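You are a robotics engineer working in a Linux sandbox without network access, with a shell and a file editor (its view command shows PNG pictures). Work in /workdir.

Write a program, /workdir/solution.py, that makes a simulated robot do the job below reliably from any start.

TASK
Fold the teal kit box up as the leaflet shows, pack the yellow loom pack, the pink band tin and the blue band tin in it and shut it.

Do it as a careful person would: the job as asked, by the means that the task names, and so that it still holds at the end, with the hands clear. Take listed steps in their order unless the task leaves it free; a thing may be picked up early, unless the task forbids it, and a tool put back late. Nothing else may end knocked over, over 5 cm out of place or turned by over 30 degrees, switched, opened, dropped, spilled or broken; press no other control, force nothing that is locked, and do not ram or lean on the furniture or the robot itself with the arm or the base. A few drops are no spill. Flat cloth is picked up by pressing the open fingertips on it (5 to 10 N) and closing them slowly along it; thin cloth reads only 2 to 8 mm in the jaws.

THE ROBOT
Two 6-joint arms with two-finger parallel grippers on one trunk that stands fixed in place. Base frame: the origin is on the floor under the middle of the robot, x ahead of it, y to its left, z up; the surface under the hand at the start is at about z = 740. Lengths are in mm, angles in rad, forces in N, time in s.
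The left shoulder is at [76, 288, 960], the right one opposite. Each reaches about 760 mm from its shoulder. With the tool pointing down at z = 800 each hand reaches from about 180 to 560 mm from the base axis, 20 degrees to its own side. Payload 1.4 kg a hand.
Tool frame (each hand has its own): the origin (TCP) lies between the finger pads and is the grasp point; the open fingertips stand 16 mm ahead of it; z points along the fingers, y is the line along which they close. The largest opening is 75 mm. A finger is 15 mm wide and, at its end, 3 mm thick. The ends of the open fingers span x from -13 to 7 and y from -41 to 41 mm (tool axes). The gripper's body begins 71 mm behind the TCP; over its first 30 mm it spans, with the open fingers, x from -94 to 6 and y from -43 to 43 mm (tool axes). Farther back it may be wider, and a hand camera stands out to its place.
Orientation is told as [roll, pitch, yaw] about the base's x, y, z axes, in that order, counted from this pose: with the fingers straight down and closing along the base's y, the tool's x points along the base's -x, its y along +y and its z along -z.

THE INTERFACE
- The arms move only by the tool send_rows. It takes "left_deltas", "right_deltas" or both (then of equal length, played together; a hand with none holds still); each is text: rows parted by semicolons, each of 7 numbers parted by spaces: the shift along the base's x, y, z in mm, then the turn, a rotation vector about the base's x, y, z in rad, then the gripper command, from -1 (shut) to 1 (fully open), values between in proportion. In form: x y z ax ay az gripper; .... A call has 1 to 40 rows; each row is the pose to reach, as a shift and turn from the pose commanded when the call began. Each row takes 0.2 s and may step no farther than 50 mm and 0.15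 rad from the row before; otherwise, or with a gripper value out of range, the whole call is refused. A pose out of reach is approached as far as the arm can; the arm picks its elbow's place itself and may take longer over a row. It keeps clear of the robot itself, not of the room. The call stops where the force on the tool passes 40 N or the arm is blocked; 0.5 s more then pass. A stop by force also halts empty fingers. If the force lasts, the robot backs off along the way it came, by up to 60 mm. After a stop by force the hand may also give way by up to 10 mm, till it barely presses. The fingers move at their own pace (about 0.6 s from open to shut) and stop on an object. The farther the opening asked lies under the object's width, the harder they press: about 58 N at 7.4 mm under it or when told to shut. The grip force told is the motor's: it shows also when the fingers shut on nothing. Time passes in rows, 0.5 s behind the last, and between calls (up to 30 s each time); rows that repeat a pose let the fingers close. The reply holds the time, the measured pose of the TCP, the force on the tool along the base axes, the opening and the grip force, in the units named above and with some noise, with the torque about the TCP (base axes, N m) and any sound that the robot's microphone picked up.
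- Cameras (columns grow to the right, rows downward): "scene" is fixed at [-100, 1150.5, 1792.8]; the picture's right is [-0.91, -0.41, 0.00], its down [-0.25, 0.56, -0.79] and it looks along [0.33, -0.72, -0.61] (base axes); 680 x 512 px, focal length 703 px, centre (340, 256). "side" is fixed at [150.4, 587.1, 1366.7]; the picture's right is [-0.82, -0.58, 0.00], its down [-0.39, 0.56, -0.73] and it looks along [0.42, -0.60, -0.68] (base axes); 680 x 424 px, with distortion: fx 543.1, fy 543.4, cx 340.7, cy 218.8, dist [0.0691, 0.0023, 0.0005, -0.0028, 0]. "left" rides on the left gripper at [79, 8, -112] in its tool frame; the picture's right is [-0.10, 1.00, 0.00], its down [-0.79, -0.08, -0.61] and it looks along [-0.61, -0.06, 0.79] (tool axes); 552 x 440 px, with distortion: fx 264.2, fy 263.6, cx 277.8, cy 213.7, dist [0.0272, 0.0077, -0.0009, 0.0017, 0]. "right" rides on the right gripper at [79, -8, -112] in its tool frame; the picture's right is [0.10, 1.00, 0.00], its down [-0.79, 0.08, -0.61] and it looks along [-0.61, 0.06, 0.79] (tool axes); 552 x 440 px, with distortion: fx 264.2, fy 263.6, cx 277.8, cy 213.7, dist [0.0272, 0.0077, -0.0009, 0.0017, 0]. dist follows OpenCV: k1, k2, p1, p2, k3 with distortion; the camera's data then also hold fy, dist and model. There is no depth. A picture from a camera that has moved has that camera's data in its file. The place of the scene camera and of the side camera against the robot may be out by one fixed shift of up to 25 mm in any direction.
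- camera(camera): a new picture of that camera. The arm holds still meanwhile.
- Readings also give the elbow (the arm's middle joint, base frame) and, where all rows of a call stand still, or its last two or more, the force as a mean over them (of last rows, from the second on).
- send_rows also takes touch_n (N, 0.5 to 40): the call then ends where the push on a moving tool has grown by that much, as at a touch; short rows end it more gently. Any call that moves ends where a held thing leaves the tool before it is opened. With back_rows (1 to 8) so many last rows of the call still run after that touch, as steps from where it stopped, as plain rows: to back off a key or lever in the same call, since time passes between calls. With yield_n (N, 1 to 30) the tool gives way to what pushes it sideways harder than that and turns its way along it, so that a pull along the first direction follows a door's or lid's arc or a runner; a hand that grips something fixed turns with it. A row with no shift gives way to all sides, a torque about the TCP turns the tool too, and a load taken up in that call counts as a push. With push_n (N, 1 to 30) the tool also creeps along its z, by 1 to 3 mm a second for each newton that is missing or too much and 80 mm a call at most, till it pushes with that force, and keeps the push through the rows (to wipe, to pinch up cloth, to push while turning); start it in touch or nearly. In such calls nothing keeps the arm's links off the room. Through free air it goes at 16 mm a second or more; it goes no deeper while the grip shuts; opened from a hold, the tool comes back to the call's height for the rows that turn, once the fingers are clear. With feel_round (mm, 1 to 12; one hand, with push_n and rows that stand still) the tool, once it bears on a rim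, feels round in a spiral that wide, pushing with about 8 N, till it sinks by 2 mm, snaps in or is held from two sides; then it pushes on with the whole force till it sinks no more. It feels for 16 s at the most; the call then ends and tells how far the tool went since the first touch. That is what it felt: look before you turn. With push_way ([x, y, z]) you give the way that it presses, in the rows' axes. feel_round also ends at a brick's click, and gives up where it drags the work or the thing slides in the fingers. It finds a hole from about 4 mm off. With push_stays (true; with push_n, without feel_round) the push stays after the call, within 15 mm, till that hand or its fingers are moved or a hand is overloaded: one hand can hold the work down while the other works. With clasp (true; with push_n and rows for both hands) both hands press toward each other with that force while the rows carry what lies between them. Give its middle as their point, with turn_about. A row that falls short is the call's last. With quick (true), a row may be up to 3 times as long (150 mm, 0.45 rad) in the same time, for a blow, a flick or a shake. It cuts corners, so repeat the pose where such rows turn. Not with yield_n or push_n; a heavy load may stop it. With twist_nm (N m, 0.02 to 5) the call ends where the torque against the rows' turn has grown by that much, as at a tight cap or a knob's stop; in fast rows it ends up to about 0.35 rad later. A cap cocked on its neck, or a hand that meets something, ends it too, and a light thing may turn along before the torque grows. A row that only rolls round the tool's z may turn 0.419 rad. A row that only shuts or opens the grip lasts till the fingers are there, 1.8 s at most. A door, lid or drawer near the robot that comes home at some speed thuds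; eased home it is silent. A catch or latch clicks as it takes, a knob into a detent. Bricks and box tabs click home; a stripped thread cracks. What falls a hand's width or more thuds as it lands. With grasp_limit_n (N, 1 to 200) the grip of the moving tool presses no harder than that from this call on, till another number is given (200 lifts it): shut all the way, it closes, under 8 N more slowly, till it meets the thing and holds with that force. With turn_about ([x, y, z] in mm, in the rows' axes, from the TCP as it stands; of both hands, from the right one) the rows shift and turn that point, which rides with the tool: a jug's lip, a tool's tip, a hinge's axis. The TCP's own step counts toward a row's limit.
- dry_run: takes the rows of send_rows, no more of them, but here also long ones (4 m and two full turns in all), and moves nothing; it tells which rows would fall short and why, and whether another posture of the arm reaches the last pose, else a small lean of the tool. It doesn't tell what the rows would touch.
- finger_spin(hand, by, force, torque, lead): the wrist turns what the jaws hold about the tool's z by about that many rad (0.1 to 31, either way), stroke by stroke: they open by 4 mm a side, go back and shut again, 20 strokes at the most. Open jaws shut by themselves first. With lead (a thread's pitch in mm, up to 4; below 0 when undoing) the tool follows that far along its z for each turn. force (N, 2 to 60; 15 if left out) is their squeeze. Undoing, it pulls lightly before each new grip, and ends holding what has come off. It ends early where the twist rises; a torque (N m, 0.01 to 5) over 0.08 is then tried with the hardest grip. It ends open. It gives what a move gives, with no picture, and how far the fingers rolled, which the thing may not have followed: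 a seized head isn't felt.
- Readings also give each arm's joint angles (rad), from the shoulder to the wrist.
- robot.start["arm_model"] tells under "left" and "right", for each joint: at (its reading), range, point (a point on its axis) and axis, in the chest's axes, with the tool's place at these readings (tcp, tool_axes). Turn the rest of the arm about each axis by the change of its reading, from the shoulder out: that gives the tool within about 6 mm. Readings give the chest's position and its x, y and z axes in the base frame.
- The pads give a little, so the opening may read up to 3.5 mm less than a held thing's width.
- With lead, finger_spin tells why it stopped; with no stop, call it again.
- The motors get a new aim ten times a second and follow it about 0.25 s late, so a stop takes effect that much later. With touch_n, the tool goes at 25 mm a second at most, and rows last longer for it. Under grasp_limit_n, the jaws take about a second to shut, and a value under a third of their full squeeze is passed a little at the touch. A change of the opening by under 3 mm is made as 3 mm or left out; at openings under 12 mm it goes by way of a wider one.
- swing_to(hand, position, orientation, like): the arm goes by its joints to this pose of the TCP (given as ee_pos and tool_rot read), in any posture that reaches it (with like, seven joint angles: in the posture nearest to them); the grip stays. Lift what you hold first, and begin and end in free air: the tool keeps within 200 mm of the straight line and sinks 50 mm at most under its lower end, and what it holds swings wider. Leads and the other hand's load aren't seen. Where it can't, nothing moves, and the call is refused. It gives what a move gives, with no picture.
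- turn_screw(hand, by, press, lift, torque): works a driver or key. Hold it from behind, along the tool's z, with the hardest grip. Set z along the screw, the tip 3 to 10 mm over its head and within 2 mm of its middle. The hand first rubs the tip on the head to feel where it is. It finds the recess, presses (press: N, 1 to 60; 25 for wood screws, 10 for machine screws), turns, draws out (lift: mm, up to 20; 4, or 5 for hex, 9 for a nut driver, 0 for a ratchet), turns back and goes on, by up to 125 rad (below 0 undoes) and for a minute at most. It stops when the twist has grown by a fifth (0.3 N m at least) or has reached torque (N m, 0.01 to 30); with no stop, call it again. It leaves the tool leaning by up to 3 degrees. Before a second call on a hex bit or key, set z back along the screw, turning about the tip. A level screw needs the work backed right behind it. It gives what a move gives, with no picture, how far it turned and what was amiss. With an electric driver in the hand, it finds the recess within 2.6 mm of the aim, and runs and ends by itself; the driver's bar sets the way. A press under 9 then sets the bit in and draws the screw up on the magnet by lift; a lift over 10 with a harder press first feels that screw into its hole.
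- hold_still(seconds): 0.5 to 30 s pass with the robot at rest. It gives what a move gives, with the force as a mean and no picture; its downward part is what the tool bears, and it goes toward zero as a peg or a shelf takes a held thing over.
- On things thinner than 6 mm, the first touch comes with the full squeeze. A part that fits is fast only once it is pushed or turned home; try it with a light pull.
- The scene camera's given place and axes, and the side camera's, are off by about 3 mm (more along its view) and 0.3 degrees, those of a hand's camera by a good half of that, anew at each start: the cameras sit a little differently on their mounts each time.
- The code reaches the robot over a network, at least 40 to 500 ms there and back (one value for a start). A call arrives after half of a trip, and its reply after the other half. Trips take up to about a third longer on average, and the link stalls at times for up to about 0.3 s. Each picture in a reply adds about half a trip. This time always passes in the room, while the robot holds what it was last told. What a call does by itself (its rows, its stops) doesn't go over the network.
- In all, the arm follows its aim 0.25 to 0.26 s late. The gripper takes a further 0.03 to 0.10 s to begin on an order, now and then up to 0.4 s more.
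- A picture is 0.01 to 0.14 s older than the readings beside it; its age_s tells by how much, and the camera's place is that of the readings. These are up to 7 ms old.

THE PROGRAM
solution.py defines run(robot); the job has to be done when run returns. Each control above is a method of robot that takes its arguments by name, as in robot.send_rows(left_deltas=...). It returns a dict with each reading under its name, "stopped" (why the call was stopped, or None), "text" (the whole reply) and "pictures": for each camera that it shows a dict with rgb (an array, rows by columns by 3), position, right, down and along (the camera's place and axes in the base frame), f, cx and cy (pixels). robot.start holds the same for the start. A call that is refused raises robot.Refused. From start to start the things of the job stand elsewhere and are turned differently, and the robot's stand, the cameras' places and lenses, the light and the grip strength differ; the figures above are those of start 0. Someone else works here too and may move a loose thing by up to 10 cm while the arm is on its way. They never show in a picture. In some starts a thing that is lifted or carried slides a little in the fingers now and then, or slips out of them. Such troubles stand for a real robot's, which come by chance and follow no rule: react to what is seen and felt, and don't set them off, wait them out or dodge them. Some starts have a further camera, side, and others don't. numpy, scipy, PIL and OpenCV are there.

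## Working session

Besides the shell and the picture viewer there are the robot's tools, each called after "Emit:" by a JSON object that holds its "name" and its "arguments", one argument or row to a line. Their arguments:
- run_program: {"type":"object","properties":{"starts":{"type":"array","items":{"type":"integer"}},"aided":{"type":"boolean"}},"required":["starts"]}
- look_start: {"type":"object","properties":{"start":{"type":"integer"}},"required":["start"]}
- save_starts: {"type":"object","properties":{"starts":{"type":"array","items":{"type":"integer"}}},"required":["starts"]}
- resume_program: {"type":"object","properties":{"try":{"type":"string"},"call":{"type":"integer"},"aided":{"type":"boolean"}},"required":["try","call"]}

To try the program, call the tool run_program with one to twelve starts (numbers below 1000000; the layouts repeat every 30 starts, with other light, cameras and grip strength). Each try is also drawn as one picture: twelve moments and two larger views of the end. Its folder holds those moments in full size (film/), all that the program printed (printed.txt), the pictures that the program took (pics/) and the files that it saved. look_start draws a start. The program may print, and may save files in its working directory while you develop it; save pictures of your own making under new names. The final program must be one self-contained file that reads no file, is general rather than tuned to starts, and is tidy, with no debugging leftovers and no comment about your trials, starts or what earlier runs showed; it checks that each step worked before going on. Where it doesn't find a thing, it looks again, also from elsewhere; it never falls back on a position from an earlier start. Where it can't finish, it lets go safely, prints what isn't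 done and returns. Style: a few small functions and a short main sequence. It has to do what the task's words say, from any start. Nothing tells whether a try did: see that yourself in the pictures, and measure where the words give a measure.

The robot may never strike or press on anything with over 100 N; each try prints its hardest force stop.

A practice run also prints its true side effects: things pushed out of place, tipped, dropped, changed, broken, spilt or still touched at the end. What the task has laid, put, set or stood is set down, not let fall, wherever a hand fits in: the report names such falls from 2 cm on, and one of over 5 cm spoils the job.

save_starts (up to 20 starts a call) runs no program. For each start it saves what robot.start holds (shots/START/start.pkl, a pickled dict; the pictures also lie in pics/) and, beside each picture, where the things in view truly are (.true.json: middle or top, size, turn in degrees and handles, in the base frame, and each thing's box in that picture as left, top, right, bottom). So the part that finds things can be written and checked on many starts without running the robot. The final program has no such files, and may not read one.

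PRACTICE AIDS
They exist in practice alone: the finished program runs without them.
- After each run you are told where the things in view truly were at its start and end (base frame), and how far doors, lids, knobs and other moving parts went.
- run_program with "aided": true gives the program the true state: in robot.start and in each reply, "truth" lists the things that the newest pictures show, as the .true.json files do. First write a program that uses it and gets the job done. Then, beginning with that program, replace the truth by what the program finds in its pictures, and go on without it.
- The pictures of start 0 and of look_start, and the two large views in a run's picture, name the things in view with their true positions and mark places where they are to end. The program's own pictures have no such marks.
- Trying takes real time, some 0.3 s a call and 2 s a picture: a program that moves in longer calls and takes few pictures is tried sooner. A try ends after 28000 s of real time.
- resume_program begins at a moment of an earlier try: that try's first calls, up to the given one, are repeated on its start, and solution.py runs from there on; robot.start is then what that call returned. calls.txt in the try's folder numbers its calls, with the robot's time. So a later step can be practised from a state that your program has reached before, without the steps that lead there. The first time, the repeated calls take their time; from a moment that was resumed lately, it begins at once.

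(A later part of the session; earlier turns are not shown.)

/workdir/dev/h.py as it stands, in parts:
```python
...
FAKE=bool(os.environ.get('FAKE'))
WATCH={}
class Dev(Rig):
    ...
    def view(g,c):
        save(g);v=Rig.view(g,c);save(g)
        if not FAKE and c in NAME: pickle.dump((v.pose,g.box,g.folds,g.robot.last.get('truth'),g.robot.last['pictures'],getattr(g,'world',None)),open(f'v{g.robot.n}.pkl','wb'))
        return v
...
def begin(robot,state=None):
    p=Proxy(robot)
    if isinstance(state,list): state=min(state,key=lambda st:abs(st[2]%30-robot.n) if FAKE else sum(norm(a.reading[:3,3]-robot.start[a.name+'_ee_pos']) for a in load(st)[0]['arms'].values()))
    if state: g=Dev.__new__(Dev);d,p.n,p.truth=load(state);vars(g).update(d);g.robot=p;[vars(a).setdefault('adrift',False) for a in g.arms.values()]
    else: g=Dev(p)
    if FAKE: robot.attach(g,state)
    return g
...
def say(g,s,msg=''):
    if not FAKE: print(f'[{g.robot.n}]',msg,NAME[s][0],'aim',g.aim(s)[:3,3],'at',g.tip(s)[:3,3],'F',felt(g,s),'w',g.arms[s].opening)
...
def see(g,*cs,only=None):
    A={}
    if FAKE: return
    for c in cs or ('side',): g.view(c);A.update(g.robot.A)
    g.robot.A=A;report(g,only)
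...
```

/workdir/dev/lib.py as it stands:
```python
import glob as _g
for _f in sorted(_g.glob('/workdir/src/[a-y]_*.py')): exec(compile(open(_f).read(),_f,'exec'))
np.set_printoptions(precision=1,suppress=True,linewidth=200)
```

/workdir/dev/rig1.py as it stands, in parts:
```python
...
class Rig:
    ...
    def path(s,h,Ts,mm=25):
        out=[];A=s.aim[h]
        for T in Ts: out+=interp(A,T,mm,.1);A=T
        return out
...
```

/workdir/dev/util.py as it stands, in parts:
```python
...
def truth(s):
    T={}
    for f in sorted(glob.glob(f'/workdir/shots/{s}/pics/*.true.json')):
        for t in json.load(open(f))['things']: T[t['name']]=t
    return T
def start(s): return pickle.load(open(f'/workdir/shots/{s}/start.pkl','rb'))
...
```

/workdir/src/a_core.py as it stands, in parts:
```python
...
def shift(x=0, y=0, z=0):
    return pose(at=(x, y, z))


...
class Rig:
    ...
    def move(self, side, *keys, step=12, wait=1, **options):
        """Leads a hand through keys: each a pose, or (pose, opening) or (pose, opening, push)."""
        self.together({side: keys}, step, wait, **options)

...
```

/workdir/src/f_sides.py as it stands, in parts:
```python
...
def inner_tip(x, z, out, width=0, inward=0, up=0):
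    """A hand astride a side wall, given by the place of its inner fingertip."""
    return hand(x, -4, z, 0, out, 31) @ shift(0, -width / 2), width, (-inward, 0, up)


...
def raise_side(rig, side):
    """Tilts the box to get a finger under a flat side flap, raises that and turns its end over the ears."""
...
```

```bash
cd /workdir && cat > /tmp/lg.sh <<'EOF'
#!/bin/bash
# usage: lg.sh run start from to
sed -n "$3,$4p" /workdir/runs/$1*_start$2/log.txt | sed -E 's/ (r|l)(be|fe|iw|ow|wt)=(8[3-9]|9[0-6])//g' | cut -c1-${5:-170}
EOF
chmod +x /tmp/lg.sh; /tmp/lg.sh 146 305 24 75; echo; /tmp/lg.sh 146 325 12 60
```

```text
agreeing 236 {} [279] box [1. 1. 0.] 1 tilt 0 lbe=-27 lfe=33 llw=36
agreeing 275 {} [292] box [ 1. -0.  0.] 0 tilt 0 bw=88 fw=90 llw=36
agreeing 259 {'lbe': 76} [305] box [1. 1. 0.] 1 tilt 0 bw=88 fw=90 l=-6 llw=53
[311] > raise_side -1
[323] > pinch_side -1
   ! 329 heard: click
[332] box [-0.  3.  0.] 1 tilt 0 fw=90 llw=81
[332] > lock_side -1
[341] box [-0.  3.  0.] 1 tilt 0 bw=89 fw=90 l=-6 llw=81
[341] #7
[341] > crease_wing -1
[350] box [-0.  3.  0.] 1 tilt 0 bw=90 fw=90 llw=91
[350] #8
agreeing 384 {} [357] box [ 2. -0.  0.] 1 tilt 0 l=-4 llw=91
[373] > crease_wing 1
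[382] box [2. 2. 0.] 0 tilt 0 bw=90 fw=89 llw=91 rlw=93
[382] #9
agreeing 279 {'l': -42} [395] box [2. 2. 0.] 1 tilt 0 bw=89 fw=89 l=-42 rlw=93 tf=70
[395] #10
agreeing 287 {} [398] box [2. 1. 0.] 1 tilt 0 bw=89 fw=89 l=-42 rlw=93 tf=70
[398] > take yellow loom pack
yell 0.94 yell 0.94 [418] > put yellow loom pack
agreeing 244 {} [421] box [2. 2. 0.] 1 tilt 0 bw=89 fw=89 l=-42
agreeing 186 {} [434] box [1. 0. 0.] 0 tilt 0 bw=89 fw=89 l=-42 llw=91 rlw=93 tf=70
yell 0.74 in box at [-0.7 -7.3] -178 [434] #11
agreeing 280 {} [437] box [1. 1. 0.] 0 tilt 0 bw=89 fw=89 l=-42 rlw=93 tf=70
[437] > take pink band tin
pink 0.81 pink 0.8 [457] > put pink band tin
agreeing 104 {} [460] box [1. 1. 0.] 0 tilt 0 bw=89 fw=89 l=-42 llw=91 tf=70
Trying to pack the pink band tin: something is in the way of the pink band tin
   at pack:94 put:145 set_down:127
agreeing 394 {} [481] box [1. 0. 0.] 0 tilt 0 bw=89 fw=89 l=-42 llw=90 rlw=93 tf=70
[489] > put pink band tin
agreeing 99 {} [492] box [1. 0. 0.] 0 tilt 0 bw=89 fw=89 l=-42 llw=90 tf=70
Trying to pack the pink band tin: something is in the way of the pink band tin
   at pack:94 put:145 set_down:127
agreeing 403 {} [513] box [1. 1. 0.] 0 tilt 0 bw=89 fw=89 l=-42 llw=87 rlw=93 tf=70
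[521] > put pink band tin
agreeing 86 {} [524] box [1. 1. 0.] 0 tilt 0 bw=89 fw=89 l=-42 llw=87 tf=70
Trying to pack the pink band tin: something is in the way of the pink band tin
   at pack:94 put:145 set_down:127
agreeing 392 {} [545] box [1. 1. 0.] 0 tilt 0 bw=89 fw=89 l=-42 llw=87 rlw=93 tf=70
[553] > put pink band tin
agreeing 86 {} [556] box [1. 1. 0.] 0 tilt 0 bw=89 fw=89 l=-42 llw=87 tf=70
Trying to pack the pink band tin: something is in the way of the pink band tin
   at pack:94 put:145 set_down:127
Not done: pack the pink band tin
The hands may not be clear: something is in the way of the pink band tin

[152] #3
agreeing 269 {'fw': 20, 'bw': 26} [195] box [ 1. -0.  0.] 0 tilt 0 bw=28 fw=21 lfe=45 llw=39
[195] #4
agreeing 255 {'bw': 96} [228] box [-1.  2.  0.] -1 tilt 0 bw=97 fw=19 lbe=-32 lfe=24 llw=38
[228] #5
agreeing 186 {} [249] box [-0. -3.  0.] 0 tilt 0 bw=95 fw=90 lbe=-32 lfe=25 llw=38
agreeing 167 {'rbe': 76} [262] box [ 0. -1.  0.] -1 tilt 0 bw=84 fw=90 lbe=-32 lfe=25 llw=38
[274] > raise_side 1
[286] > pinch_side 1
   ! 292 heard: click
[295] box [2. 2. 0.] -1 tilt 0 fw=90 lfe=25 llw=38
[295] > lock_side 1
[304] box [2. 2. 0.] -1 tilt 0 bw=91 fw=90 lbe=-32 lfe=25 llw=38
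[304] #6
agreeing 220 {} [311] box [ 0. -1.  0.] -1 tilt 0 lfe=25 llw=38
agreeing 282 {} [324] box [-1.  0.  0.] 0 tilt 0 bw=91 fw=90 llw=38
agreeing 267 {'lbe': 73} [337] box [ 0. -1.  0.] 0 tilt 0 bw=88 fw=90 l=-4 llw=66
[343] > raise_side -1
[355] > pinch_side -1
Trying to fold and lock the left side: a side wall did not roll over
   at make_side:65 pinch_side:97
agreeing 237 {'low': -41} [374] box [ 1. -0.  0.] 0 tilt 0 l=-4 llw=66
agreeing 139 {} [391] box [ 2. -2.  0.] -1 tilt 0 l=-4 llw=66
agreeing 210 {} [404] box [ 1. -0.  0.] 0 tilt 0 bw=88 fw=90 l=-4 llw=66
[408] > pinch_side -1
Trying to fold and lock the left side: a side wall did not roll over
   at make_side:65 pinch_side:97
agreeing 235 {'low': -42} [427] box [1. 0. 0.] 0 tilt 0 l=-4 llw=75
agreeing 134 {} [444] box [ 2. -0.  0.] -1 tilt 0 l=-4 llw=75
agreeing 212 {} [457] box [ 0. -0.  0.] 0 tilt 0 bw=88 fw=90 l=-4 llw=75
[461] > pinch_side -1
Trying to fold and lock the left side: a side wall did not roll over
   at make_side:65 pinch_side:97
agreeing 240 {'low': -44} [480] box [1. 0. 0.] -1 tilt 0 l=-4 llw=78
agreeing 144 {} [497] box [ 1. -1.  0.] -1 tilt 0 l=-4 llw=78
agreeing 209 {} [510] box [ 1. -0.  0.] 0 tilt 0 bw=88 fw=90 l=-4 llw=78
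[514] > pinch_side -1
Trying to fold and lock the left side: a side wall did not roll over
   at make_side:65 pinch_side:97
Not done: fold and lock the left side
```

```bash
cd /workdir && cat dev/tr.py dev/pm.py; python3 dev/tr.py 146 305 450 472 | cut -c1-200; sed -n 455,470p runs/146_start305/calls.txt | cut -c1-150
```

```text
"""python3 dev/tr.py run start from to : aims and tips in the box frame"""
import os,sys;os.environ['FAKE']='1';sys.path.insert(0,'/workdir/dev')
from h import *
run,st,a,b=map(int,sys.argv[1:5]);last={}
for n in range(a,b+1):
    try: d,_,tr=load((run,n,st))
    except FileNotFoundError: continue
    g=Dev.__new__(Dev);vars(g).update(d)
    for s in NAME:
        k=g.arms[s].command.tobytes()
        if last.get(s)!=k: print(n,NAME[s][0],'aim',g.aim(s)[:3,3],'at',g.tip(s)[:3,3],'F',felt(g,s),'w',g.arms[s].opening)
        last[s]=k
"""python3 dev/pm.py run:start:call ... : the picture of that camera call (or the next one); run:start:fN a film frame"""
import sys,os;sys.path.insert(0,'/workdir/dev')
from util import *
ims=[]
for a in sys.argv[1:]:
    r,s,n=a.split(':');d=glob.glob(f'/workdir/runs/{r}_start{s}')[0]
    if n[0]=='f':
        im=cv2.imread(sorted(glob.glob(d+'/film/*.png'))[int(n[1:])])[:,:,::-1];ims.append(cv2.resize(im,(int(340*im.shape[1]/im.shape[0]),340),interpolation=cv2.INTER_AREA));continue
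    fs=[f for f in sorted(glob.glob(d+'/pics/*.png'),key=lambda f:int(f.split('/')[-1].split('_')[0])) if not f.split('/')[-1].startswith('000')]
    calls=[int(l.split()[0].rstrip(':.')) for l in open(d+'/calls.txt') if 'camera' in l]
    calls=calls[-len(fs):];fs=fs[-len(calls):]
    i=[i for i,c in enumerate(calls) if c>=int(n)];i=i[0] if i else -1;f=fs[i];p=loadpic(f);im=p['rgb']
    if p['f']<300: im=im[::-1,::-1][100:].copy()
    else:
        c=proj(p,camT(p),np.array(eval(os.environ.get('C','[390,130,790.]'))));dd=np.linalg.norm(p['position']-[345,20,770]);r_=int(p['f']/dd*float(os.environ.get('R',290)))
        im=cv2.resize(cv2.getRectSubPix(im,(2*r_,int(2*r_*340/552)),tuple(map(float,c))),(552,340),interpolation=cv2.INTER_CUBIC)
    cv2.putText(im,f'{s} {calls[i]}',(3,14),0,.5,(255,255,0),1);ims.append(im)
montage(ims,min(3,len(ims)),'/workdir/pics/a.png',float(os.environ.get('F',.75)))
451 l aim [263.5 -48.7 170. ] at [263.  -47.  170.3] F [ 0.2 -0.1  0.3] w 18.9
451 r aim [328.  208.7  16.9] at [327.7 210.6  18.8] F [ 0.   0.2 -0.3] w 70.2
453 r aim [328.  208.7  16.9] at [328.6 210.8  20.4] F [-0.1  0.5 -0.8] w 40.7
457 r aim [328.  208.7  61.9] at [329.1 208.   58.9] F [-0.2 -0.1  0.8] w 40.7
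459 r aim [-46.  -12.   86.5] at [-47.1 -12.6  86.6] F [0.  0.2 0.1] w 40.7
462 r aim [-46.    3.   70.5] at [-45.8   3.4  71. ] F [-0.1  0.2 -0.2] w 40.7
464 r aim [-46.    3.   34.5] at [-45.    2.6  34.3] F [ 0.2 -0.1 -0.2] w 40.7
466 r aim [-46.    3.    4.5] at [-48.5   4.4  17.8] F [-1.3  0.7 -6.3] w 40.7
468 r aim [-46.    3.    4.5] at [-49.5   4.1  18.9] F [-1.3  0.7 -4.5] w 40.7
470 r aim [-27.    3.  125.8] at [-26.1   1.2 122.8] F [ 0.3 -0.   0.7] w 40.7
472 l aim [190. -25. 110.] at [189.1 -24.4 109.3] F [ 0.4 -0.2  1. ] w 18.9
455 588.9 s send_rows
456 589.0 s dry_run
457 590.4 s send_rows
458 590.6 s dry_run
459 598.0 s send_rows
460 598.1 s camera
461 599.4 s dry_run
462 601.0 s send_rows
463 601.1 s dry_run
464 603.1 s send_rows
465 603.3 s dry_run
466 605.2 s send_rows
467 605.3 s dry_run
468 606.3 s send_rows
469 606.4 s dry_run
470 609.2 s send_rows
```

View /workdir/runs/146_start305/film.png

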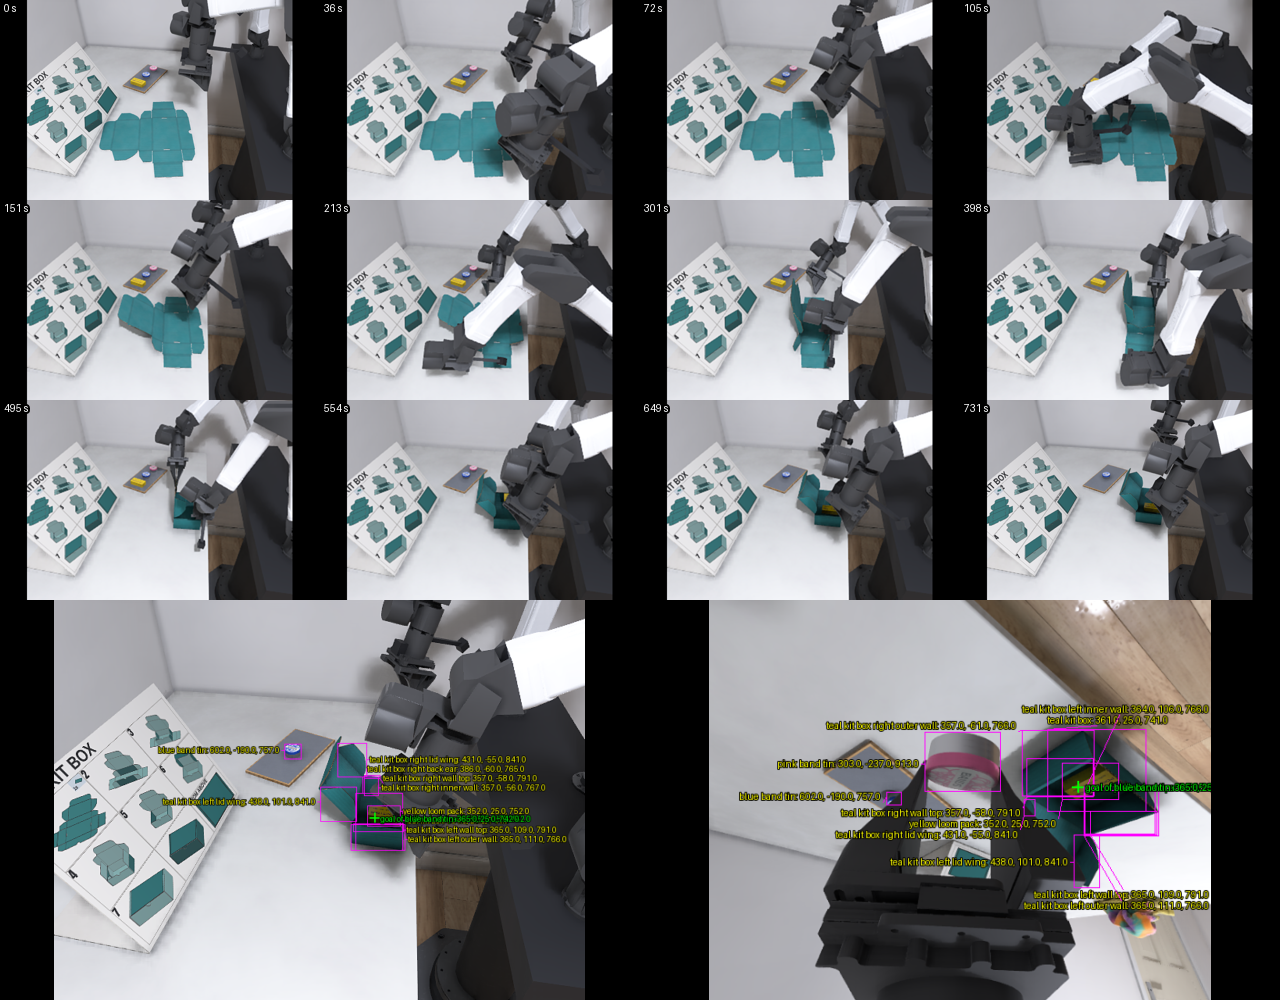

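```bash
cd /workdir && python3 dev/tr.py 146 325 337 358 | cut -c1-200; echo; python3 dev/tr.py 146 329 335 358 | cut -c1-200 | head -24; grep -n "raise_side -1" runs/146_start329/log.txt; ls runs/146_start325/film
```

```text
337 l aim [ 73.  -41.3 165. ] at [ 73.3 -42.8 164.4] F [-0.1  0.1  0. ] w 0.0
337 r aim [ 47.8 -52.7  38. ] at [ 50.8 -55.   34.5] F [  0.7  -0.5 -13.7] w 1.4
339 l aim [112. -95.  22.] at [113.3 -94.4  20.1] F [ 0.3 -0.1  1.1] w 0.0
341 l aim [ 42. -36.  22.] at [ 41.5 -37.3  23. ] F [-1.3 -2.  -1.3] w 0.0
343 l aim [ 70. -15.  75.] at [ 69.8 -15.1  75.1] F [-0.   0.2 -0.1] w 0.0
345 l aim [205.  -4.  12.] at [207.1  -4.2  13.3] F [-1.6  1.  -1.6] w 0.0
347 r aim [ 51.3 -52.7  47.1] at [ 52.5 -53.7  43.2] F [ 1.  -0.2  1.4] w 1.6
349 l aim [178.  -4.  12.] at [178.2  -3.3  11.4] F [ 0.4 -0.7  0.4] w 0.0
351 r aim [ 47.8 -52.7  38. ] at [ 47.7 -52.   36.7] F [ -0.1   0.3 -14.9] w 1.4
353 l aim [95.2 -4.  81.4] at [91.5 -7.7 82.5] F [-1.1  0.9 -1.4] w 0.0
355 l aim [72.5 -4.  38.8] at [73.8 -7.2 37.4] F [-1.2  0.4 -3.1] w 44.9
357 l aim [75.9 -4.  22.3] at [76.6  2.7 26.9] F [-0.5 -0.1 -3.3] w 23.9

336 l aim [178.  -4.  12.] at [180.2  -3.7  10.6] F [-0.5 -0.3 -0.1] w 0.0
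336 r aim [ 47.4 -49.6  38. ] at [ 52.1 -52.7  33.9] F [ -0.7   0.1 -14.7] w 1.5
338 l aim [95.2 -4.  81.4] at [92.9 -6.1 81.1] F [-0.5 -0.1 -0.3] w 0.0
340 l aim [72.5 -4.  38.8] at [72.5 -4.4 37.7] F [ 0.7 -1.6 -0.2] w 45.0
342 l aim [75.9 -4.  22.3] at [74.8 -5.3 21.8] F [ 0.3  0.1 -1.2] w 24.2
344 l aim [84.3 -4.  22. ] at [83.3 -4.7 22. ] F [ 0.2  0.3 -2.2] w 5.8
346 l aim [84. -4. 22.] at [85.  -5.4 21.7] F [ 1.2 -0.4 -0.8] w 10.8
348 l aim [84.  -4.  68.9] at [83.1 -6.3 68.5] F [-0.1  0.2 -0.6] w 26.2
351 l aim [83.  0. 60.] at [82.2 -0.  60.5] F [-0.1  1.  -1.1] w 0.0
353 l aim [83.  0. 53.] at [82.3 -4.  50. ] F [  0.2   0.5 -14.1] w 0.0
355 l aim [ 83.  -11.  120.5] at [ 82.7 -11.2 119.4] F [-0.1 -0.1  0.1] w 0.0
357 l aim [190. -25. 110.] at [187.3 -25.8 109.7] F [ 0.5 -0.3  0.6] w 0.0
27:[328] > raise_side -1
00_0s.png
01_41s.png
02_65s.png
03_104s.png
04_147s.png
05_185s.png
06_262s.png
07_328s.png
08_427s.png
09_591s.png
10_660s.png
11_744s.png
```

```bash
cd /workdir && cat > solution.py <<'EOF'
import sys;sys.path.insert(0,'/workdir/dev')
from h import *
lib.DEBUG=not FAKE
@main
def run(robot):
    g=begin(robot,(146,343,325))
    WATCH.update(raise_side='scene own')
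    raise_side(g,LEFT)
EOF
```

```text
(no output)
```

Emit:
{"name": "resume_program", "arguments": {
  "try": "146_start325",
  "call": 343,
  "aided": true
}}

```text
start 325: the program ran to its end; ended at 509 s after 24 calls; force stops 0; side effects: kit box front is still touched; kit box left dust is still touched; picture: runs/147_start325/film.png
truly, at the start (base frame, mm): teal kit box middle [395.0, 171.0, 741.0], turned -123.0 degrees; yellow loom pack middle [384.0, -311.0, 758.0], turned 134.0 degrees; teal kit box inside top [399.0, 168.0, 742.0], turned -123.0 degrees; pink band tin middle [492.0, -206.0, 757.0], turned 134.0 degrees; blue band tin middle [438.0, -258.0, 757.0], turned 134.0 degrees; teal kit box right outer wall middle [335.0, 78.0, 741.0], turned to -0.0 degrees (shut 90.0, open 0.0); teal kit box right wall top middle [320.0, 55.0, 741.0], turned to -0.0 degrees (shut 90.0, open 0.0); teal kit box right front ear middle [276.0, 123.0, 741.0], turned to -0.0 degrees (shut 90.0, open 0.0); teal kit box right inner wall middle [305.0, 32.0, 741.0], turned to -0.0 degrees (shut 90.0, open 0.0); teal kit box right back ear middle [400.0, 42.0, 741.0], turned to 0.0 degrees (shut 90.0, open 0.0); teal kit box front wall middle [332.0, 212.0, 741.0], turned to 0.0 degrees (shut 90.0, open 0.0); teal kit box back wall middle [459.0, 129.0, 741.0], turned to -0.0 degrees (shut 90.0, open 0.0); teal kit box right lid wing middle [471.0, 7.0, 741.0], turned to 0.0 degrees (shut 90.0, open 0.0); teal kit box lid middle [522.0, 88.0, 741.0], turned to -0.0 degrees (shut 90.0, open 0.0); teal kit box left front ear middle [391.0, 299.0, 741.0], turned to -0.0 degrees (shut 90.0, open 0.0); teal kit box left outer wall middle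 [456.0, 264.0, 741.0], turned to -0.0 degrees (shut 90.0, open 0.0)
truly, at the end (base frame, mm): teal kit box middle [386.0, 96.0, 741.0], turned -89.0 degrees; yellow loom pack middle [384.0, -311.0, 758.0], turned 134.0 degrees; teal kit box inside top [390.0, 96.0, 742.0], turned -89.0 degrees; pink band tin middle [492.0, -206.0, 757.0], turned 134.0 degrees; blue band tin middle [438.0, -258.0, 757.0], turned 134.0 degrees; teal kit box left front ear middle [356.0, 178.0, 765.0], turned to 92.6 degrees (shut 90.0, open 0.0); teal kit box left back ear middle [415.0, 180.0, 765.0], turned to 89.8 degrees (shut 90.0, open 0.0); teal kit box right wall top middle [387.0, 13.0, 791.0], turned to 94.2 degrees (shut 90.0, open 0.0); teal kit box left outer wall middle [385.0, 207.0, 741.0], turned to 0.9 degrees (shut 90.0, open 0.0); teal kit box right inner wall middle [387.0, 16.0, 766.0], turned to 85.0 degrees (shut 90.0, open 0.0); teal kit box right outer wall middle [387.0, 10.0, 766.0], turned to 89.5 degrees (shut 90.0, open 0.0); teal kit box front wall middle [335.0, 96.0, 766.0], turned to 89.6 degrees (shut 90.0, open 0.0); teal kit box left wall top middle [385.0, 235.0, 742.0], turned to 0.7 degrees (shut 90.0, open 0.0); teal kit box left lid wing middle [426.0, 186.0, 843.0], turned to 49.7 degrees (shut 90.0, open 0.0); teal kit box right back ear middle [417.0, 13.0, 765.0], turned to 89.4 degrees (shut 90.0, open 0.0); teal kit box left inner wall middle [384.0, 261.0, 743.0], turned to -0.0 degrees (shut 90.0, open 0.0)
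truly, parts that move: teal kit box right outer wall turns from 90 (shut) to 0 (open) degrees: -0 at the start, -0 to 90.5 on the way, 89.5 at the end; teal kit box right wall top turns from 90 (shut) to 0 (open) degrees: -0 at the start, -0.4 to 100.5 on the way, 94.2 at the end; teal kit box right front ear turns from 90 (shut) to 0 (open) degrees: -0 at the start, -0 to 172 on the way, 89.4 at the end; teal kit box right inner wall turns from 90 (shut) to 0 (open) degrees: -0 at the start, -0 to 101.2 on the way, 85 at the end; teal kit box right back ear turns from 90 (shut) to 0 (open) degrees: 0 at the start, -74.1 to 172 on the way, 89.4 at the end; teal kit box front wall turns from 90 (shut) to 0 (open) degrees: 0 at the start, 0 to 94.3 on the way, 89.6 at the end; teal kit box back wall turns from 90 (shut) to 0 (open) degrees: -0 at the start, -0 to 165.5 on the way, 88.4 at the end; teal kit box right lid wing turns from 90 (shut) to 0 (open) degrees: 0 at the start, -1.4 to 1 on the way, 0.6 at the end
finished
```

```bash
cd /workdir && /tmp/lg.sh 147 325 1 30; grep camera runs/147_start325/calls.txt | tail -12 | tr '\n' ' '; C='[386,170,760.]' R=170 python3 dev/pm.py 147:325:346 147:325:350 147:325:354 147:325:347 147:325:351 147:325:355
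```

```text
[345] raise_side:71 l aim [205.  -4.  12.] at [206.7  -3.9  13.5] F [-1.4  1.2 -1.4] w 0.0
[347] box [ 0. -1.  0.] 0 tilt 0 bw=88 fw=90
[349] raise_side:72 r aim [ 51.3 -52.7  47.1] at [ 52.3 -54.   42.6] F [ 1.4 -0.3  1.8] w 1.6
[351] box [ 4. -4.  0.] 0 tilt 0 bw=88 fw=90
[353] raise_side:73 l aim [178.  -4.  12.] at [178.   -3.6  11. ] F [ 0.3 -0.   0.4] w 0.0
[355] box [ 4. -4.  0.] 0 tilt 0 fw=90
[357] raise_side:74 r aim [ 47.8 -52.7  38. ] at [ 47.4 -52.   36.9] F [  0.2   0.2 -14.8] w 1.4
[359] box [-4.  1.  0.] 1 tilt 0 fw=90
[361] raise_side:75 l aim [95.2 -4.  81.4] at [91.  -6.6 83.4] F [-0.6  0.3 -1. ] w 0.0
[363] box [-4.  1.  0.] 1 tilt 0 fw=90 llw=66
[365] raise_side:77 l aim [72.5 -4.  38.8] at [74.4 -6.1 37.4] F [-1.1  0.2 -3.3] w 44.9
[367] box [-4.  1.  0.] 1 tilt 0 fw=90 llw=50
346 491.2 s camera 347 491.7 s camera 350 495.1 s camera 351 495.4 s camera 354 497.6 s camera 355 498.0 s camera 358 501.2 s camera 359 501.6 s camera 362 505.4 s camera 363 505.9 s camera 366 508.7 s camera 367 509.1 s camera 
```

View /workdir/pics/a.png

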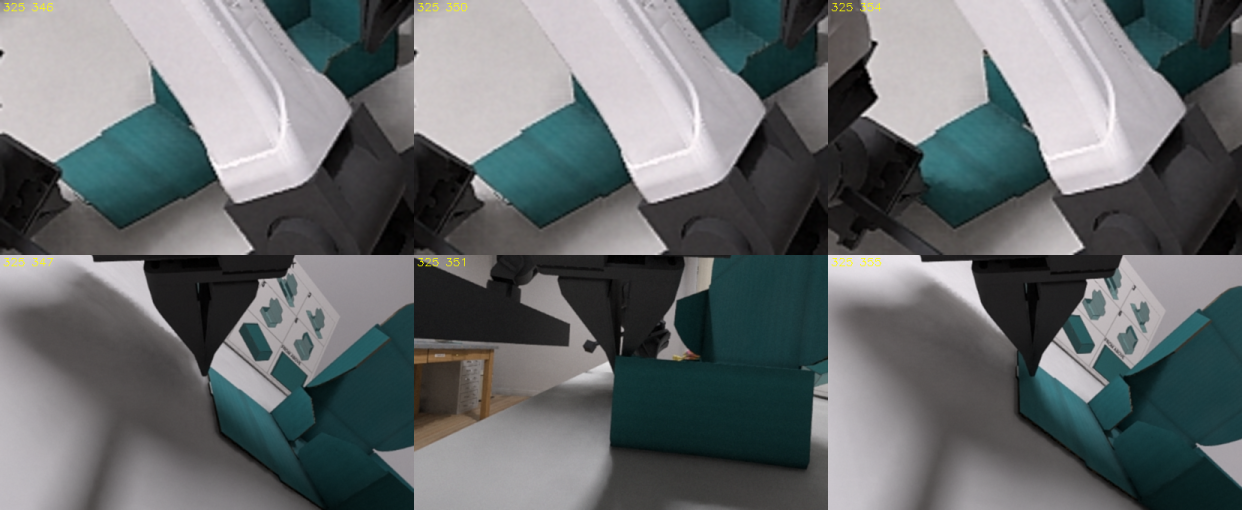

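```bash
cd /workdir && cat > solution.py <<'EOF'
import sys;sys.path.insert(0,'/workdir/dev')
from h import *
lib.DEBUG=not FAKE
def edge(g):
    see(g,'scene','side') if 'side' in g.robot.start['pictures'] else see(g,'scene')
    g.view(LEFT);print('    inner z',[ (k[13:],t['centre'][2]) for k,t in g.robot.truth.items() if 'left inner' in k or k=='teal kit box'])
@main
def run(robot):
    g=begin(robot,(146,343,325));side=LEFT
    grip=g.aim(-side)
    g.move(side, inner_tip(205, 70, 35), inner_tip(205, 12, 45), step=25, wait=0)
    for lift,turn in ((6,5),(9,7),(12,9),(15,11)):
        g.move(-side, (grip, None, FREE), shift(85, 0, lift) @ ry(turn) @ shift(-85) @ grip, step=8)
        say(g,-side,f'{lift} {turn}');edge(g)
        g.move(-side, grip, (grip, None, (0, 0, -15)), step=8)
        say(g,-side,'down');edge(g)
EOF
```

```text
(no output)
```

Emit:
{"name": "resume_program", "arguments": {
  "try": "146_start325",
  "call": 343,
  "aided": true
}}

```text
start 325: the program ran to its end; ended at 521 s after 34 calls; force stops 0; side effects: kit box front is still touched; picture: runs/148_start325/film.png
truly, at the start (base frame, mm): teal kit box middle [395.0, 171.0, 741.0], turned -123.0 degrees; yellow loom pack middle [384.0, -311.0, 758.0], turned 134.0 degrees; teal kit box inside top [399.0, 168.0, 742.0], turned -123.0 degrees; pink band tin middle [492.0, -206.0, 757.0], turned 134.0 degrees; blue band tin middle [438.0, -258.0, 757.0], turned 134.0 degrees; teal kit box right outer wall middle [335.0, 78.0, 741.0], turned to -0.0 degrees (shut 90.0, open 0.0); teal kit box right wall top middle [320.0, 55.0, 741.0], turned to -0.0 degrees (shut 90.0, open 0.0); teal kit box right front ear middle [276.0, 123.0, 741.0], turned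 to -0.0 degrees (shut 90.0, open 0.0); teal kit box right inner wall middle [305.0, 32.0, 741.0], turned to -0.0 degrees (shut 90.0, open 0.0); teal kit box right back ear middle [400.0, 42.0, 741.0], turned to 0.0 degrees (shut 90.0, open 0.0); teal kit box front wall middle [332.0, 212.0, 741.0], turned to 0.0 degrees (shut 90.0, open 0.0); teal kit box back wall middle [459.0, 129.0, 741.0], turned to -0.0 degrees (shut 90.0, open 0.0); teal kit box right lid wing middle [471.0, 7.0, 741.0], turned to 0.0 degrees (shut 90.0, open 0.0); teal kit box lid middle [522.0, 88.0, 741.0], turned to -0.0 degrees (shut 90.0, open 0.0); teal kit box left front ear middle [391.0, 299.0, 741.0], turned to -0.0 degrees (shut 90.0, open 0.0); teal kit box left outer wall middle [456.0, 264.0, 741.0], turned to -0.0 degrees (shut 90.0, open 0.0)
truly, at the end (base frame, mm): teal kit box middle [385.0, 93.0, 741.0], turned -90.0 degrees; yellow loom pack middle [384.0, -311.0, 758.0], turned 134.0 degrees; teal kit box inside top [389.0, 93.0, 742.0], turned -90.0 degrees; blue band tin middle [438.0, -258.0, 757.0], turned 134.0 degrees; teal kit box right wall top middle [386.0, 9.0, 791.0], turned to 94.2 degrees (shut 90.0, open 0.0); teal kit box left inner wall middle [385.0, 258.0, 742.0], turned to -0.0 degrees (shut 90.0, open 0.0); teal kit box right inner wall middle [386.0, 12.0, 766.0], turned to 85.0 degrees (shut 90.0, open 0.0); teal kit box right outer wall middle [386.0, 7.0, 766.0], turned to 89.5 degrees (shut 90.0, open 0.0); teal kit box front wall middle [334.0, 93.0, 766.0], turned to 89.9 degrees (shut 90.0, open 0.0); teal kit box left wall top middle [385.0, 231.0, 742.0], turned to 0.6 degrees (shut 90.0, open 0.0); teal kit box left outer wall middle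 [385.0, 204.0, 741.0], turned to 0.8 degrees (shut 90.0, open 0.0); teal kit box right lid wing middle [439.0, -3.0, 843.0], turned to 0.5 degrees (shut 90.0, open 0.0); teal kit box back wall middle [437.0, 93.0, 766.0], turned to 88.4 degrees (shut 90.0, open 0.0); teal kit box lid middle [439.0, 93.0, 841.0], turned to -0.3 degrees (shut 90.0, open 0.0); teal kit box left front ear middle [356.0, 175.0, 764.0], turned to 92.6 degrees (shut 90.0, open 0.0); teal kit box left back ear middle [415.0, 176.0, 765.0], turned to 89.8 degrees (shut 90.0, open 0.0)
truly, parts that move: teal kit box right outer wall turns from 90 (shut) to 0 (open) degrees: -0 at the start, -0 to 89.5 on the way, 89.5 at the end; teal kit box right wall top turns from 90 (shut) to 0 (open) degrees: -0 at the start, -0 to 94.2 on the way, 94.2 at the end; teal kit box right front ear turns from 90 (shut) to 0 (open) degrees: -0 at the start, -0 to -0 on the way, -0 at the end; teal kit box right inner wall turns from 90 (shut) to 0 (open) degrees: -0 at the start, -0 to 85 on the way, 85 at the end; teal kit box right back ear turns from 90 (shut) to 0 (open) degrees: 0 at the start, 0 to 89.4 on the way, 89.4 at the end; teal kit box front wall turns from 90 (shut) to 0 (open) degrees: 0 at the start, 0 to 89.9 on the way, 89.9 at the end; teal kit box back wall turns from 90 (shut) to 0 (open) degrees: -0 at the start, -0 to 88.4 on the way, 88.4 at the end; teal kit box right lid wing turns from 90 (shut) to 0 (open) degrees: 0 at the start, 0 to 0.6 on the way, 0.5 at the end
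finished
```

```bash
cd /workdir && /tmp/lg.sh 148 325 1 40
```

```text
[347] 6 5 r aim [ 51.3 -52.7  47.1] at [ 52.4 -53.7  43. ] F [ 1.1 -0.2  1.5] w 1.6
[348] box [ 4. -4.  1.] 0 tilt 1 bw=88 fw=90
    inner z [('', 742.0), ('left inner wall', 742.0)]
[351] down r aim [ 47.8 -52.7  38. ] at [ 46.6 -52.3  36.3] F [  1.    0.  -13.9] w 1.4
[352] box [-5.  2.  0.] 1 tilt 0 bw=88 fw=90 llw=66
    inner z [('', 741.0), ('left inner wall', 743.0)]
[355] 9 7 r aim [ 52.7 -52.7  51.2] at [ 54.2 -53.3  48.1] F [ 0.3 -0.1  1. ] w 1.4
[356] box [ 2. -3. 11.] 0 tilt 5 bw=88 fw=89
    inner z [('', 752.0), ('left inner wall', 769.0)]
[359] down r aim [ 47.8 -52.7  38. ] at [ 50.2 -53.3  36.4] F [ -0.6   0.  -15. ] w 1.4
[360] box [-1.  2.  0.] 0 tilt 0 bw=88 fw=90 llw=66
    inner z [('', 741.0), ('left inner wall', 743.0)]
[363] 12 9 r aim [ 54.2 -52.7  55.3] at [ 56.  -54.1  51.9] F [0.2 0.  1. ] w 1.4
[364] box [ 2. -4. 17.] 0 tilt 8 bw=88 fw=89
    inner z [('', 758.0), ('left inner wall', 782.0)]
[367] down r aim [ 47.8 -52.7  38. ] at [ 50.4 -53.7  36.5] F [ -0.7   0.1 -15.2] w 1.4
[368] box [0. 1. 0.] 0 tilt 0 bw=88 fw=90
    inner z [('', 741.0), ('left inner wall', 742.0)]
[371] 15 11 r aim [ 55.7 -52.7  59.4] at [ 57.1 -53.8  56.9] F [-0.1  0.1  0.6] w 1.4
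[372] box [ 2. -3. 24.] 0 tilt 10 bw=88 fw=90
    inner z [('', 765.0), ('left inner wall', 795.0)]
[375] down r aim [ 47.8 -52.7  38. ] at [ 50.1 -54.2  36.6] F [ -0.7   0.1 -14.9] w 1.4
[376] box [-1.  0.  0.] 0 tilt 0 bw=88 fw=90
    inner z [('', 741.0), ('left inner wall', 742.0)]
```

```bash
cd /workdir && grep -n -B4 -A8 "stopped in row" runs/146_start322/log.txt | cut -c1-200 | head -30; grep -h "^   F" runs/14[126]_start*/log.txt | wc -l; for f in runs/14[126]_start*/log.txt; do grep -H "^   F" $f | sed 's/runs\///; s/\/log.txt//' ; done | awk '{print $1,$3,$4,$5,$6,$7,$8}' | head -50
```

```text
11-agreeing 262 {'fw': 21, 'bw': 28} [197] box [1. 0. 0.] 1 tilt 0 bw=28 fw=21 lfe=46 llw=35
12-[197] #4
13-agreeing 290 {'bw': 93} [228] box [-1. -0.  0.] 0 tilt 0 bw=93 fw=21 lbe=-23 lfe=35 llw=36
14-[228] #5
15:   ! 240 stopped in row 3 (right hand): the force on the tool passed its limit at 40 N (the readings are from after the stop); the commanded pose is now the measured one
16:Trying to fold and lock the right side: stopped in row 3 (right hand): the force on the tool passed its limit at 40 N (the readings are from after the stop); the commanded pose is now the measured 
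17-   at make_side:54 raise_front_wall:129 clamp:89
18-agreeing 204 {'row': 0} [260] box [ 0. -0.  0.] 1 tilt 0 bw=88 fw=47 lbe=-23 lfe=35 llw=36
19-agreeing 137 {} [279] box [0. 0. 0.] 0 tilt 0 bw=88 fw=47 llw=36 rbe=-23
20-agreeing 152 {} [301] box [ 1. -0.  0.] 0 tilt 0 bw=87 fw=88 lbe=-23 lfe=35 llw=36
21-agreeing 155 {'rbe': 76} [314] box [ 2. -0.  0.] 0 tilt 0 bw=83 fw=88 lbe=-23 lfe=35 llw=36
22-[326] > raise_side 1
23-[338] > pinch_side 1
24-   ! 344 heard: click
0
```

```bash
cd /workdir && python3 dev/tr.py 146 322 228 244 | cut -c1-200; echo; python3 dev/tr.py 146 322 279 300 | cut -c1-200;  python3 - <<'EOF'
import sys;sys.path.insert(0,'/workdir/dev')
import subprocess
print(subprocess.run("head -c 1500 /workdir/runs/146_start322/printed.txt; ls /workdir/runs/146_start322 | grep -v pkl",shell=True,capture_output=True,text=True).stdout)
EOF
```

```text
228 l aim [ 79.7 -33.1 165. ] at [ 82.  -33.1 165.1] F [-0.2  0.1 -0.4] w 0.0
228 r aim [251.9 -87.7 170. ] at [252.1 -87.1 169. ] F [ 0.  -0.1  0.8] w 63.8
230 l aim [190. -25. 110.] at [189.9 -27.1 111. ] F [-0.1  0.6 -1.3] w 36.0
232 r aim [56.   9.  16.5] at [55.1 10.1 16.6] F [ 0.  -0.2  0.4] w 44.0
234 r aim [56.   9.   4.5] at [55.9  7.6  3.9] F [  0.    0.2 -15.3] w 43.8
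236 l aim [ 55.2 -93.6   9.9] at [ 54.6 -93.2  10.7] F [-1.   1.  -1.2] w 36.0
238 l aim [ 53.2 -33.1  35. ] at [ 51.5 -33.2  37.9] F [-0.7  3.  -2.4] w 36.3
238 r aim [56.   9.   4.5] at [55.7  6.6  3.6] F [ -0.   -0.9 -15.6] w 43.8
240 l aim [ 50.3 -44.6  37.9] at [ 50.3 -44.6  37.9] F [-0.1  0.3 -0.3] w 1.4
240 r aim [49.7 16.1 12.1] at [49.7 16.1 12.1] F [ 0.7 -2.2  0.4] w 44.0
242 l aim [ 50.3 -44.6  37.9] at [ 50.  -44.9  38.1] F [0.1 0.1 0.2] w 19.0
244 l aim [ 84.1 -46.  114.7] at [ 85.5 -44.9 113.2] F [ 0.1 -0.5  0.2] w 19.0

279 l aim [ 74.2 -43.2 165. ] at [ 74.2 -44.8 162.6] F [ 0.2 -0.4  1.2] w 0.0
279 r aim [ 91.8 -36.3  71.8] at [ 90.4 -38.6  69.2] F [ 0.7 -0.1  1.5] w 0.0
281 l aim [190. -25. 110.] at [188.  -26.  108.1] F [ 0.5 -0.7  1.4] w 36.1
283 r aim [56.   9.  16.5] at [56.4  8.6 16.2] F [ 0.5 -0.4  0.4] w 44.0
285 r aim [56.   9.   4.5] at [55.8  6.7  4.1] F [ -0.4   1.3 -15.5] w 44.0
287 l aim [ 55.2 -93.6   9.9] at [ 53.8 -90.2  12.8] F [-1.1  0.6 -2.1] w 36.1
289 l aim [ 53.2 -33.1  35. ] at [ 52.  -32.1  37.6] F [-0.5  2.9 -1.9] w 36.3
289 r aim [56.   9.   4.5] at [54.7  5.   3.5] F [ -0.2  -0.2 -15.9] w 44.0
291 l aim [ 52. -51.  36.] at [ 51.5 -44.2  37. ] F [ 0.4 -0.9 -0.2] w 1.5
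293 l aim [ 52. -51.  36.] at [ 52.6 -47.7  33.9] F [  1.   -0.7 -13.3] w 1.5
295 l aim [ 52.  -47.7  36. ] at [ 53.1 -47.2  33.9] F [  0.5  -0.5 -14.1] w 1.5
297 r aim [56.  -7.7 68.1] at [56.6 -7.3 64.8] F [ 0.2 -0.6  1.7] w 44.0
299 r aim [ 74.6 -40.8 165. ] at [ 73.6 -39.1 163.1] F [0.3 0.1 1.2] w 0.0
finished
Trying to fold and lock the right side: stopped in row 3 (right hand): the force on the tool passed its limit at 40 N (the readings are from after the
at make_side:54 raise_front_wall:129 clamp:89
calls.txt
film
film.png
log.txt
pics
printed.txt
solution.py
```

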